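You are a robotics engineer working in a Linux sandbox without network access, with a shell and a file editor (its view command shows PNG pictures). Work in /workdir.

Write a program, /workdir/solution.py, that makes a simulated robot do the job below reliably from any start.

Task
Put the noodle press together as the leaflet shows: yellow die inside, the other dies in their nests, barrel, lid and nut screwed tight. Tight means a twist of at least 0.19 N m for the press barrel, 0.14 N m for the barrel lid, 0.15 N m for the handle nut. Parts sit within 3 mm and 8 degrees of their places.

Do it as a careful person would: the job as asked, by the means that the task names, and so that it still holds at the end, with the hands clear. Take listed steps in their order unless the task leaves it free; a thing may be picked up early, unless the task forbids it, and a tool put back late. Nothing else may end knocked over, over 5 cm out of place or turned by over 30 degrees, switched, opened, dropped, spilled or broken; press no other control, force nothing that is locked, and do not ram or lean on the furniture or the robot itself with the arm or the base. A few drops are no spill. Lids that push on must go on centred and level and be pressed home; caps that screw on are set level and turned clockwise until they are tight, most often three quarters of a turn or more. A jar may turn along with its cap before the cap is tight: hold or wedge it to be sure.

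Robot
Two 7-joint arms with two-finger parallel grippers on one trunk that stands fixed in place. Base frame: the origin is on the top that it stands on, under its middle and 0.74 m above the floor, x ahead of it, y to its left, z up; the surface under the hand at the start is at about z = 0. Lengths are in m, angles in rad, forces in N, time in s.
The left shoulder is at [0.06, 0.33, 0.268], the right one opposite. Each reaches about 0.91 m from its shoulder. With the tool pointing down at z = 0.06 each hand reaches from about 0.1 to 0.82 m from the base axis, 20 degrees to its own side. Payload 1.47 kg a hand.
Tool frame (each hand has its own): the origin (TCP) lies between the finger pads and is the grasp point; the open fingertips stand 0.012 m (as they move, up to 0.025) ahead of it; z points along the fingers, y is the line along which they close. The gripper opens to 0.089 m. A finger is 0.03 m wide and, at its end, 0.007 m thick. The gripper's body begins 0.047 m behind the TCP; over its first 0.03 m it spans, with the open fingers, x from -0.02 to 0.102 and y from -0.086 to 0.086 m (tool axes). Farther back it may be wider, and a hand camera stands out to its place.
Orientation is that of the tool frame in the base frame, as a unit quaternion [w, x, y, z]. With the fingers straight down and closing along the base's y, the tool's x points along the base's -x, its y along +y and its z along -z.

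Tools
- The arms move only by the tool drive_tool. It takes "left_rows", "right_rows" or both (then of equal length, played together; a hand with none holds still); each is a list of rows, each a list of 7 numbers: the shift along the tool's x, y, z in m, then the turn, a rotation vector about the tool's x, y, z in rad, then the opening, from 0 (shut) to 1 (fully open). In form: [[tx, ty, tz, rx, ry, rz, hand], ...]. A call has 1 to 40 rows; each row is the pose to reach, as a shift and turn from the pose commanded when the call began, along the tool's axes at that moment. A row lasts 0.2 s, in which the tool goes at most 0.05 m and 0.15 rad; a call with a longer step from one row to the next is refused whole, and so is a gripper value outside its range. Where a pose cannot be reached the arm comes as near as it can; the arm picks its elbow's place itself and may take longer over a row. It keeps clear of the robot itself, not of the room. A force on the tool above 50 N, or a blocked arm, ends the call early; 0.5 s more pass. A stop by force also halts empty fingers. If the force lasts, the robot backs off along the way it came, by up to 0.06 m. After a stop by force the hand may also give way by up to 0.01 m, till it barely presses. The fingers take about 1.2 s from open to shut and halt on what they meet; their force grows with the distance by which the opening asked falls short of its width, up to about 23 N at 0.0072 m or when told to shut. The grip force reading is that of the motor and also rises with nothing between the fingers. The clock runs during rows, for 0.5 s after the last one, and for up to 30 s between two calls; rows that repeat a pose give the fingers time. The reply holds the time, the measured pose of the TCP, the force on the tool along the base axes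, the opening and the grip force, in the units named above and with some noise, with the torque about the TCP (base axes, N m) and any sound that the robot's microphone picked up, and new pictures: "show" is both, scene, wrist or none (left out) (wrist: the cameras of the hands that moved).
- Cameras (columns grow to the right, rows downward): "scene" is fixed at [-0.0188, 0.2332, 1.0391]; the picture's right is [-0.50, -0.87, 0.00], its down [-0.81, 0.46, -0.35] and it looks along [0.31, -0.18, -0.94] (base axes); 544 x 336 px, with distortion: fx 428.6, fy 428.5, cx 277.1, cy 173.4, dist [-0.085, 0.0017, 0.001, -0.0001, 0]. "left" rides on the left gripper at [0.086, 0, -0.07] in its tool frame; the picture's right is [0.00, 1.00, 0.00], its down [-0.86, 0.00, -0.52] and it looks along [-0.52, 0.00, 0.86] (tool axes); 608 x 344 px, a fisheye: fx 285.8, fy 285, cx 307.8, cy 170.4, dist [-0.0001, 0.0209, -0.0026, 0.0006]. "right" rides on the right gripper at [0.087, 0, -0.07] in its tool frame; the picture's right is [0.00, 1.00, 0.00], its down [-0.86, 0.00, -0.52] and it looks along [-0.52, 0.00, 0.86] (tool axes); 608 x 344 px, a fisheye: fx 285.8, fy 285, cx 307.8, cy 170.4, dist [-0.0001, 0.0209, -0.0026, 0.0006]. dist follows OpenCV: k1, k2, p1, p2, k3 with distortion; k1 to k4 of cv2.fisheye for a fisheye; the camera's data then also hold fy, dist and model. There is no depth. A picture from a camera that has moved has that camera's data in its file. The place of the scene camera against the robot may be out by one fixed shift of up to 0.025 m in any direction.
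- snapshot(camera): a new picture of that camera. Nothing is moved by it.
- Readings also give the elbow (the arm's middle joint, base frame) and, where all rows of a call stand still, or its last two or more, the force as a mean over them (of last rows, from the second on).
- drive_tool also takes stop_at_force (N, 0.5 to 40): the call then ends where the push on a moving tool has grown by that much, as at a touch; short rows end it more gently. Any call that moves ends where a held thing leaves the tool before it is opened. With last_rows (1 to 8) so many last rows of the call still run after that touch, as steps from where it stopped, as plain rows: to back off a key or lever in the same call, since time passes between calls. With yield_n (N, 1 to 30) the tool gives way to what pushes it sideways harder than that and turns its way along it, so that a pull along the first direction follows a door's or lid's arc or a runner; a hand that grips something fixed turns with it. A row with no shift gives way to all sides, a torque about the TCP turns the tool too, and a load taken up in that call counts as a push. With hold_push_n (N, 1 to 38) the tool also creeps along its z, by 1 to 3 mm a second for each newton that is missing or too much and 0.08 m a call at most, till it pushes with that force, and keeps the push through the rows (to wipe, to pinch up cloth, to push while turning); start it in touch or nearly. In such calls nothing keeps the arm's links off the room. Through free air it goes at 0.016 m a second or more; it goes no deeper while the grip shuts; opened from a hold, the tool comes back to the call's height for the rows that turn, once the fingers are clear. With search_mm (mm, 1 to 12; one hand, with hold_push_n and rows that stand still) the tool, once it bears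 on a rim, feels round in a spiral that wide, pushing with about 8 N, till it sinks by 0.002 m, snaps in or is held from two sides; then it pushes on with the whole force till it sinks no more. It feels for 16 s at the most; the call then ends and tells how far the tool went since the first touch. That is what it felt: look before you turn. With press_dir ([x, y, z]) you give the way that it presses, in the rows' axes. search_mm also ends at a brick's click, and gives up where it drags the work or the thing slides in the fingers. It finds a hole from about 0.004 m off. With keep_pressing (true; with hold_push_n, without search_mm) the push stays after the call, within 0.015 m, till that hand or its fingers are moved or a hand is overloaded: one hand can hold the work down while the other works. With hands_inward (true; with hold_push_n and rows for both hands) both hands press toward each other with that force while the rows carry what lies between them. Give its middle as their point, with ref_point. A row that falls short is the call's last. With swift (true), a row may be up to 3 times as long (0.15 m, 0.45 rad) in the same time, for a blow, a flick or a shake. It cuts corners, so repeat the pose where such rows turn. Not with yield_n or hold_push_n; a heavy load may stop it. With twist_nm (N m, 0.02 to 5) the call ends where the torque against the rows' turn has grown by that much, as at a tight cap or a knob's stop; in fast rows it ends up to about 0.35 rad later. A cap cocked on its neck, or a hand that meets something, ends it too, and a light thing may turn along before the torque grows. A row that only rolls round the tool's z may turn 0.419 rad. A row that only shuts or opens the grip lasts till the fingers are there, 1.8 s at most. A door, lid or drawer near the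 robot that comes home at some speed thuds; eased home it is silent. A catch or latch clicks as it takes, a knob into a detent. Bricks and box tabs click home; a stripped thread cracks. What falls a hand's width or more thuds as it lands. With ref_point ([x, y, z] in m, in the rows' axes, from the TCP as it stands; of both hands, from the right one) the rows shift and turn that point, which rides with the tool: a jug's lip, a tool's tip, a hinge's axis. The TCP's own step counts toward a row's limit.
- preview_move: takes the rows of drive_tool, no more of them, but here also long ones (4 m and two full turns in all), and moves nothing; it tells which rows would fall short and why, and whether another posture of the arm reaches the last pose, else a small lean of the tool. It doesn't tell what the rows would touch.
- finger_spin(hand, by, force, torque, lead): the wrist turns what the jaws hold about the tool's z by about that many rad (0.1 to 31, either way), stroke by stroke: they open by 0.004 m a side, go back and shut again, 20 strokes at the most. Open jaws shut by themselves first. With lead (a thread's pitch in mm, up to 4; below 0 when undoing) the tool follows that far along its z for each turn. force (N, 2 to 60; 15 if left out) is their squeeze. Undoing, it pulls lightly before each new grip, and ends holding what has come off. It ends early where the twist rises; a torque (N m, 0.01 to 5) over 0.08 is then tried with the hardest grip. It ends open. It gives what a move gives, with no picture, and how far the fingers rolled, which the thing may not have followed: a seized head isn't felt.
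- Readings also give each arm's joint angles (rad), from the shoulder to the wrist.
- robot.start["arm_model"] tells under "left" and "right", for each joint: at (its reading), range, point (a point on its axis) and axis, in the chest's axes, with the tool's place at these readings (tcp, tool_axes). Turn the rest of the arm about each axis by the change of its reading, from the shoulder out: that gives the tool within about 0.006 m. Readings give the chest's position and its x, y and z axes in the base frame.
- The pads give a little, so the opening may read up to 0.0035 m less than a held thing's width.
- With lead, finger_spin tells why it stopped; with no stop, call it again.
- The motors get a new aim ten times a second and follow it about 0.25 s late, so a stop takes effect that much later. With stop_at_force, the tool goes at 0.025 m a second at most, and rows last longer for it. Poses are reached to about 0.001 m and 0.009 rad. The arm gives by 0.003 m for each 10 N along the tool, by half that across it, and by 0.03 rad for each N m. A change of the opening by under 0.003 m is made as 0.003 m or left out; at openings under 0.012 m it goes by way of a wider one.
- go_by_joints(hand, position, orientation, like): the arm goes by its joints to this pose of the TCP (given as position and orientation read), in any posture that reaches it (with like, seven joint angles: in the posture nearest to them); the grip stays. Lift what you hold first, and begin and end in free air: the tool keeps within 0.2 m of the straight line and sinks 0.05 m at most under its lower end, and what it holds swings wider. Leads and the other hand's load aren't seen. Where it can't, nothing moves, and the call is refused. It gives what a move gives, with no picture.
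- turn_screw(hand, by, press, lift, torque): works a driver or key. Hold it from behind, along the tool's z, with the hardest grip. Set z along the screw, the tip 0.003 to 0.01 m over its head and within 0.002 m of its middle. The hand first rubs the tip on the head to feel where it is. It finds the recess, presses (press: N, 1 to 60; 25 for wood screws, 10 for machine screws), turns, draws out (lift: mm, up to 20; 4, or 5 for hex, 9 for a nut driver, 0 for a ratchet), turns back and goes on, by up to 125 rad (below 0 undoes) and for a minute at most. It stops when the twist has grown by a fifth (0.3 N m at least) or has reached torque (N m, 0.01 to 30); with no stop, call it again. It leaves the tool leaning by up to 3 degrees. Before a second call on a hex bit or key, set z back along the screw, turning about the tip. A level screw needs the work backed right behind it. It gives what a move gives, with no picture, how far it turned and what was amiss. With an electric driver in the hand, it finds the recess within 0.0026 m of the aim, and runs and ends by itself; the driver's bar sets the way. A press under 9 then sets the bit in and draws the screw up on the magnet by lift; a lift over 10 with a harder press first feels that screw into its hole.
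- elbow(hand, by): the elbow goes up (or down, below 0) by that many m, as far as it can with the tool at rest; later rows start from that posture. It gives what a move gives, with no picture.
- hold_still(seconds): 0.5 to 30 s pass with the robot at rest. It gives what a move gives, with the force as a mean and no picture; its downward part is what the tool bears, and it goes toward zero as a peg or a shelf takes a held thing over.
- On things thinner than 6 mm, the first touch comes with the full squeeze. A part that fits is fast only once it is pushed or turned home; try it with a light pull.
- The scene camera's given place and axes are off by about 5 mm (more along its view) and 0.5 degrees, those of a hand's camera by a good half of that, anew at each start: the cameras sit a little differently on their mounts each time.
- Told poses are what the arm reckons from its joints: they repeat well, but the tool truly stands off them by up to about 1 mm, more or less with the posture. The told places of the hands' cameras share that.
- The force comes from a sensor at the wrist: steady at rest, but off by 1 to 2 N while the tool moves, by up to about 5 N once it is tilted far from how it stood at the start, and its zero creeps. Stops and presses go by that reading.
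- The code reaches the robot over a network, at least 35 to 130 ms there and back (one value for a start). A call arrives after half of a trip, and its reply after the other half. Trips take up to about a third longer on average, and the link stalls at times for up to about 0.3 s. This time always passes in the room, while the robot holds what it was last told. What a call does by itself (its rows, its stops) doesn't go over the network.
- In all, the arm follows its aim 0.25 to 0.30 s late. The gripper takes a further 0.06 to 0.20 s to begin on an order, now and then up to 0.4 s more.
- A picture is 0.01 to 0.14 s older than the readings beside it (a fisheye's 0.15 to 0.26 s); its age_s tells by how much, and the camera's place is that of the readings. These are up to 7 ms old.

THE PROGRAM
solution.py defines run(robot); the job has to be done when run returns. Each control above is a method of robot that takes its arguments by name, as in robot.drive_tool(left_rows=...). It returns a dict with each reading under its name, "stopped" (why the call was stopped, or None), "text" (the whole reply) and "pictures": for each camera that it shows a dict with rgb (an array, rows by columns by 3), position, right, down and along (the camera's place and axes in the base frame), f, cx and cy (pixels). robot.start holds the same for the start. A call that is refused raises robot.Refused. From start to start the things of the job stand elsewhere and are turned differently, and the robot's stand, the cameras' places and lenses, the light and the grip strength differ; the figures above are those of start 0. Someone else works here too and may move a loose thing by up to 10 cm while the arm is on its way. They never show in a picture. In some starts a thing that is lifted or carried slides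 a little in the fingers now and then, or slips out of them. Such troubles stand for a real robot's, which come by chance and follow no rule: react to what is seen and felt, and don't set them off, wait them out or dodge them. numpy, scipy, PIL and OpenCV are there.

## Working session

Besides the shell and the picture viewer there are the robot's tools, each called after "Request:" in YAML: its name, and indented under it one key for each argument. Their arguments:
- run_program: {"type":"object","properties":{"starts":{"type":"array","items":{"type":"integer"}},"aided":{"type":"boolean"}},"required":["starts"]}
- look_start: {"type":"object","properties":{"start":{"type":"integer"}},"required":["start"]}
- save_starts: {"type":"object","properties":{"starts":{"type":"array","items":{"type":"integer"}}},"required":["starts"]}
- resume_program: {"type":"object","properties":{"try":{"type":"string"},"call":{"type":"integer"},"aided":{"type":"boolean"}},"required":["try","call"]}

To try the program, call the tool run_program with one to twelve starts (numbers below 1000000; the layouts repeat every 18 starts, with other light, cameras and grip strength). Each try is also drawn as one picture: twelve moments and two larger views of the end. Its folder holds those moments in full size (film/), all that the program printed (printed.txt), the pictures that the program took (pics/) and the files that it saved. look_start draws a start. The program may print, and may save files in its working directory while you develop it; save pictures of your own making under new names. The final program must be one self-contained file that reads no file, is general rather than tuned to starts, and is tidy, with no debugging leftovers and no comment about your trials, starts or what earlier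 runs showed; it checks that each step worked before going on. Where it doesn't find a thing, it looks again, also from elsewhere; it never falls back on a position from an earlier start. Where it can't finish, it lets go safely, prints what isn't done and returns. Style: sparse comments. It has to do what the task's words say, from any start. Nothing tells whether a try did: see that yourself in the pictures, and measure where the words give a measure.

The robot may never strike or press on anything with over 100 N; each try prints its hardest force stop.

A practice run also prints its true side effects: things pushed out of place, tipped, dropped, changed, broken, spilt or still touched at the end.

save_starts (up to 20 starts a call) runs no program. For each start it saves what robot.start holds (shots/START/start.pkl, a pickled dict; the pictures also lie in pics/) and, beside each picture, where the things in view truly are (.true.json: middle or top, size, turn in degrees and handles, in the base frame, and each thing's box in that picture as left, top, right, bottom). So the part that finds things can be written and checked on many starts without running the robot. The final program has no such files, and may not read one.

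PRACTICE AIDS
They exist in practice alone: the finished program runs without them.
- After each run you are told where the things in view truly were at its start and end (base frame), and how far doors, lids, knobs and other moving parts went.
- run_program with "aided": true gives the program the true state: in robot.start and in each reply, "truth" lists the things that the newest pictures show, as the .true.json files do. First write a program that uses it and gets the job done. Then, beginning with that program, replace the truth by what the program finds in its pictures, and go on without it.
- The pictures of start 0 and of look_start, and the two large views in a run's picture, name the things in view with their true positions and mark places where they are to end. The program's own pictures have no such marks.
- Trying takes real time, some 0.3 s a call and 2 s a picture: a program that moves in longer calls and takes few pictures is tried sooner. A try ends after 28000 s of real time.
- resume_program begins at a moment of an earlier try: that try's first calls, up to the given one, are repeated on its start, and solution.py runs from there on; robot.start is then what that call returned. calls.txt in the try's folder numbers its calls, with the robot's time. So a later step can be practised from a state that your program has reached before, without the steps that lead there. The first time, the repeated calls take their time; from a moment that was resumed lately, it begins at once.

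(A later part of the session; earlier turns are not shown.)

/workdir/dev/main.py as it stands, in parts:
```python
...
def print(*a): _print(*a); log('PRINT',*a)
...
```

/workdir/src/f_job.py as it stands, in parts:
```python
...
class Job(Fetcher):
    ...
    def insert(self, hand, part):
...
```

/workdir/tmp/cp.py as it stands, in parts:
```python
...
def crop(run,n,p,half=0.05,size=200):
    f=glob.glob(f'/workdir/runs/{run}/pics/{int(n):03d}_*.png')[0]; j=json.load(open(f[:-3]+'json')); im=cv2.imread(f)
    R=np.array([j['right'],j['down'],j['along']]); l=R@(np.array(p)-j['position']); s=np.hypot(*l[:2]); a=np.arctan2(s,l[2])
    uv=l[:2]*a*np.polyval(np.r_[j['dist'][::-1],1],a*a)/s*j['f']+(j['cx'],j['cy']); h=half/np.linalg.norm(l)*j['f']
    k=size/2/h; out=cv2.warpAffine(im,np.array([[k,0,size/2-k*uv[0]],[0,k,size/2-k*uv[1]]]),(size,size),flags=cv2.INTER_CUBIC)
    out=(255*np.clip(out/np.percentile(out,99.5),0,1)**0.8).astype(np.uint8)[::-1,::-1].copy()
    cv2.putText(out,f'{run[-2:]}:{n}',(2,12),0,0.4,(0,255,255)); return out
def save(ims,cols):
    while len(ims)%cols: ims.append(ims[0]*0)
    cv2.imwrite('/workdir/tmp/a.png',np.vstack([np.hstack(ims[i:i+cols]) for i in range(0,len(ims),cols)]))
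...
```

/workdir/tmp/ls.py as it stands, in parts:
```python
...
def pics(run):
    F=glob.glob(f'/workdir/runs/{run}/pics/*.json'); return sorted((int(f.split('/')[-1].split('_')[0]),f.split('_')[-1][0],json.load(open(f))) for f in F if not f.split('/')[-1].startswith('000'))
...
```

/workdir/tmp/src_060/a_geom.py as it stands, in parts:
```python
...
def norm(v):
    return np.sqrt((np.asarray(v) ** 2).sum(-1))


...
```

View /workdir/tmp/hid065.png

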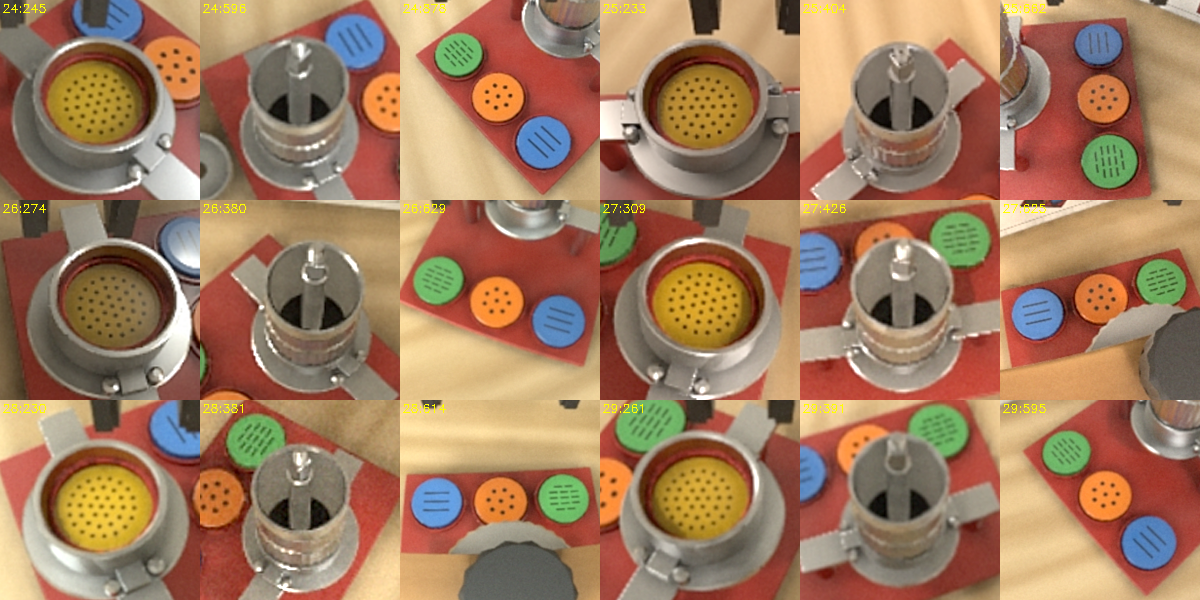

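View /workdir/tmp/hid066.png

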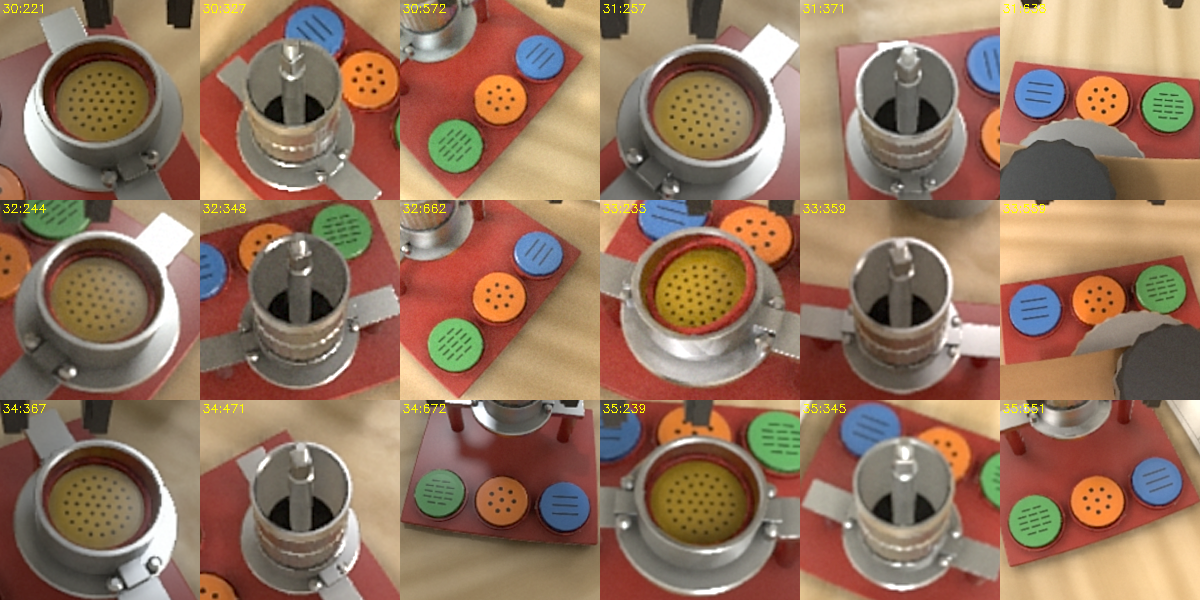

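```bash
cd /workdir/tmp && cat cp.py ls.py | head -60; cat > chk.py <<'EOF'
import sys; sys.path.insert(0,'/workdir/tmp')
from ls import *; from cp import *
for run,ax in [('066_start1033',(0.179,0.007)),('066_start1030',(0.269,-0.109)),('066_start1031',(0.327,0.021))]:
    out=[]
    for n,h,j in pics(run):
        R=np.array([j['right'],j['down'],j['along']]).T
        p=j['position']-0.0865*(R@[0,-0.86,-0.52])+0.07*(R@[0,-0.52,0.86])
        if np.linalg.norm(p[:2]-ax)<0.12: out.append((n,h[0],np.round(p[:2]-ax,2).tolist(),round(float(p[2]),3)))
    print(run,[o for o in out if o[0]>225])
EOF
timeout 100 python chk.py; ls ../runs/066_start1033 ../runs/066_start1033/film
```

```text
"""cp.py RUN x y z half pic.. : crops of a final run's pictures round a point"""
import sys,json,glob,cv2,numpy as np
def crop(run,n,p,half=0.05,size=200):
    f=glob.glob(f'/workdir/runs/{run}/pics/{int(n):03d}_*.png')[0]; j=json.load(open(f[:-3]+'json')); im=cv2.imread(f)
    R=np.array([j['right'],j['down'],j['along']]); l=R@(np.array(p)-j['position']); s=np.hypot(*l[:2]); a=np.arctan2(s,l[2])
    uv=l[:2]*a*np.polyval(np.r_[j['dist'][::-1],1],a*a)/s*j['f']+(j['cx'],j['cy']); h=half/np.linalg.norm(l)*j['f']
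    k=size/2/h; out=cv2.warpAffine(im,np.array([[k,0,size/2-k*uv[0]],[0,k,size/2-k*uv[1]]]),(size,size),flags=cv2.INTER_CUBIC)
    out=(255*np.clip(out/np.percentile(out,99.5),0,1)**0.8).astype(np.uint8)[::-1,::-1].copy()
    cv2.putText(out,f'{run[-2:]}:{n}',(2,12),0,0.4,(0,255,255)); return out
def save(ims,cols):
    while len(ims)%cols: ims.append(ims[0]*0)
    cv2.imwrite('/workdir/tmp/a.png',np.vstack([np.hstack(ims[i:i+cols]) for i in range(0,len(ims),cols)]))
if __name__=='__main__':
    a=sys.argv; save([crop(a[1],n,list(map(float,a[2:5])),float(a[5])) for n in a[6:]],min(len(a)-6,6))
"""ls.py RUN a b : list pictures of a final run"""
import json,glob,sys,numpy as np
def pics(run):
    F=glob.glob(f'/workdir/runs/{run}/pics/*.json'); return sorted((int(f.split('/')[-1].split('_')[0]),f.split('_')[-1][0],json.load(open(f))) for f in F if not f.split('/')[-1].startswith('000'))
if __name__=='__main__':
  for n,h,j in pics(sys.argv[1]):
    if int(sys.argv[2])<=n<=int(sys.argv[3]):
        R=np.array([j['right'],j['down'],j['along']]).T; x=R@[0,-0.86,-0.52]; z=R@[0,-0.52,0.86]; p=j['position']-0.0865*x+0.07*z
        print(f"{n}{h} {p[0]:.2f},{p[1]:.2f},{p[2]:.2f}",end='; ')
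066_start1033 [(228, 'l', [0.01, -0.02], 0.154), (235, 'l', [0.01, -0.02], 0.18), (237, 'l', [0.0, 0.0], 0.204), (239, 'l', [0.0, 0.0], 0.203), (251, 'r', [0.0, 0.0], 0.204), (291, 'l', [-0.0, 0.0], 0.199), (297, 'l', [-0.0, 0.0], 0.226), (311, 'r', [-0.0, 0.0], 0.227), (337, 'r', [-0.0, 0.0], 0.226), (352, 'r', [-0.0, 0.0], 0.321), (359, 'r', [-0.0, 0.0], 0.327), (372, 'r', [-0.0, 0.0], 0.277), (378, 'r', [-0.0, 0.0], 0.282), (382, 'r', [-0.0, 0.0], 0.282), (408, 'r', [-0.0, 0.0], 0.282), (429, 'l', [-0.0, 0.0], 0.276), (436, 'l', [-0.0, 0.0], 0.281), (449, 'l', [0.0, 0.0], 0.276), (459, 'l', [0.0, 0.0], 0.281), (472, 'l', [0.0, 0.0], 0.276), (478, 'l', [0.0, 0.0], 0.281), (494, 'r', [-0.0, 0.0], 0.283), (551, 'r', [-0.0, -0.0], 0.283), (559, 'r', [0.08, 0.02], 0.211), (562, 'r', [0.08, 0.02], 0.21), (564, 'r', [0.08, 0.02], 0.21), (566, 'r', [0.08, 0.02], 0.21)]
066_start1030 [(257, 'r', [-0.0, 0.0], 0.2), (263, 'r', [0.0, 0.0], 0.226), (276, 'l', [0.0, 0.0], 0.226), (303, 'l', [0.0, 0.0], 0.226), (321, 'r', [0.0, 0.0], 0.321), (327, 'r', [-0.0, 0.0], 0.326), (372, 'r', [0.0, 0.0], 0.277), (378, 'r', [0.0, 0.0], 0.282), (388, 'l', [-0.0, 0.0], 0.281), (414, 'l', [0.0, 0.0], 0.282), (430, 'r', [0.0, 0.0], 0.276), (437, 'r', [0.0, 0.0], 0.282), (450, 'r', [0.0, 0.0], 0.276), (460, 'r', [0.0, 0.0], 0.281), (481, 'l', [0.0, 0.0], 0.277), (487, 'l', [-0.0, 0.0], 0.281), (506, 'l', [-0.0, -0.0], 0.282), (563, 'l', [0.0, 0.0], 0.283), (572, 'l', [-0.03, -0.08], 0.209), (574, 'l', [-0.03, -0.08], 0.209), (576, 'l', [-0.03, -0.08], 0.209), (578, 'l', [-0.03, -0.08], 0.209)]
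066_start1031 [(230, 'l', [0.0, 0.0], 0.155), (236, 'l', [0.0, -0.0], 0.18), (250, 'l', [0.01, -0.02], 0.154), (257, 'l', [0.01, -0.02], 0.181), (269, 'r', [0.01, -0.11], 0.181), (301, 'l', [0.0, 0.0], 0.2), (307, 'l', [0.0, 0.0], 0.226), (318, 'r', [0.0, 0.0], 0.226), (344, 'r', [0.0, 0.0], 0.227), (364, 'l', [-0.0, -0.0], 0.321), (371, 'l', [-0.0, 0.0], 0.326), (403, 'l', [0.0, 0.0], 0.277), (409, 'l', [0.0, 0.0], 0.282), (422, 'r', [0.0, -0.0], 0.282), (448, 'r', [0.0, 0.0], 0.283), (497, 'l', [-0.0, -0.0], 0.275), (503, 'l', [-0.0, -0.0], 0.281), (521, 'r', [0.0, -0.0], 0.277), (531, 'r', [0.0, -0.0], 0.282), (551, 'l', [-0.0, -0.0], 0.277), (557, 'l', [-0.0, -0.0], 0.282), (573, 'r', [0.0, 0.0], 0.283), (630, 'r', [0.0, 0.0], 0.283), (638, 'l', [0.01, 0.09], 0.209), (647, 'r', [0.01, 0.08], 0.21), (649, 'r', [0.01, 0.08], 0.21), (651, 'r', [0.01, 0.08], 0.21)]
../runs/066_start1033:
calls.txt
film
film.png
pics
printed.txt
solution.py

../runs/066_start1033/film:
00_0s.png
01_42s.png
02_95s.png
03_161s.png
04_229s.png
05_320s.png
06_490s.png
07_689s.png
08_856s.png
09_999s.png
10_1234s.png
11_1414s.png
```

```bash
cd /workdir/tmp && cat > chk2.py <<'EOF'
import sys; sys.path.insert(0,'/workdir/tmp')
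from ls import *; from cp import *
ims=[]
ax=(0.179,0.007)
for n in (235,291,297,311,337): ims.append(crop('066_start1033',n,(*ax,0.09),0.05,240))
def last(run,ax):
    over=[]
    for n,h,j in pics(run):
        R=np.array([j['right'],j['down'],j['along']]).T
        p=j['position']-0.0865*(R@[0,-0.86,-0.52])+0.07*(R@[0,-0.52,0.86])
        if np.linalg.norm(p[:2]-ax)<0.02 and p[2]>0.26: over.append(n)
    return over
def axis(x,y,yaw):
    t=np.radians(yaw); return np.array([x,y])+0.037*np.array([-np.sin(t),np.cos(t)])
for run,a in [('065_start1024',axis(0.419,0.187,-71)),('065_start1029',axis(0.352,0.106,-162)),('066_start1030',axis(0.257,-0.144,-19)),('066_start1031',axis(0.332,0.057,174))]:
    o=last(run,a); print(run,o)
    for n in (o[-7],o[-5],o[-3],o[-2],o[-1]): ims.append(crop(run,n,(*a,0.18),0.07,240))
save(ims,5)
EOF
timeout 100 python chk2.py; for r in 066_start1033 066_start1030; do grep -n finger_spin ../runs/$r/calls.txt | cut -c1-260 | sed -n '1,44p' | awk 'NR%4==0'; done
```

```text
065_start1024 [469, 475, 489, 491, 493, 496, 498, 500, 502, 591, 594, 596, 706, 713, 716, 740, 755, 762, 775, 784, 797, 804, 819, 870]
065_start1029 [384, 391, 404, 410, 421, 447, 460, 466, 482, 491, 511, 517, 531, 588]
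066_start1030 [321, 327, 372, 378, 388, 414, 430, 437, 450, 460, 481, 487, 506, 563]
066_start1031 [364, 371, 403, 409, 422, 448, 497, 503, 521, 531, 551, 557, 573, 630]
277:277 605.1 s finger_spin
285:285 654.1 s finger_spin
338:338 794.5 s finger_spin
346:346 843.3 s finger_spin
354:354 898.7 s finger_spin
448:448 1119.1 s finger_spin
456:456 1167.8 s finger_spin
464:464 1217.3 s finger_spin
472:472 1266.3 s finger_spin
480:480 1315.8 s finger_spin
490:490 1362.5 s finger_spin
245:245 574.7 s finger_spin
253:253 624.0 s finger_spin
345:345 856.2 s finger_spin
353:353 905.5 s finger_spin
361:361 960.2 s finger_spin
461:461 1188.9 s finger_spin
469:469 1238.6 s finger_spin
477:477 1287.8 s finger_spin
485:485 1337.0 s finger_spin
493:493 1385.8 s finger_spin
503:503 1438.8 s finger_spin
```

View /workdir/tmp/a.png

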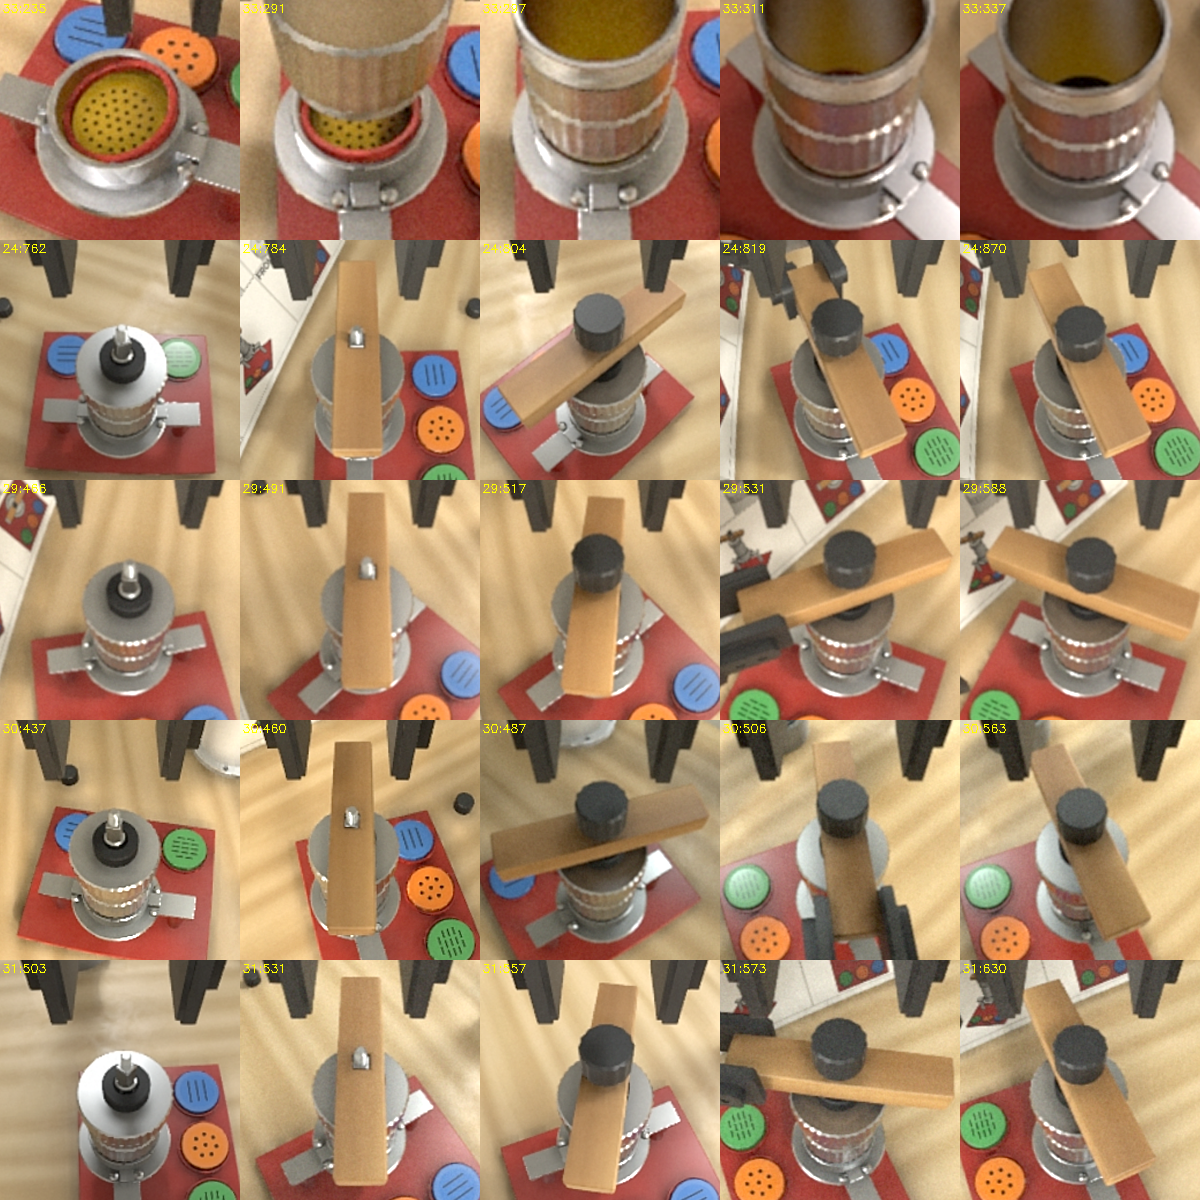

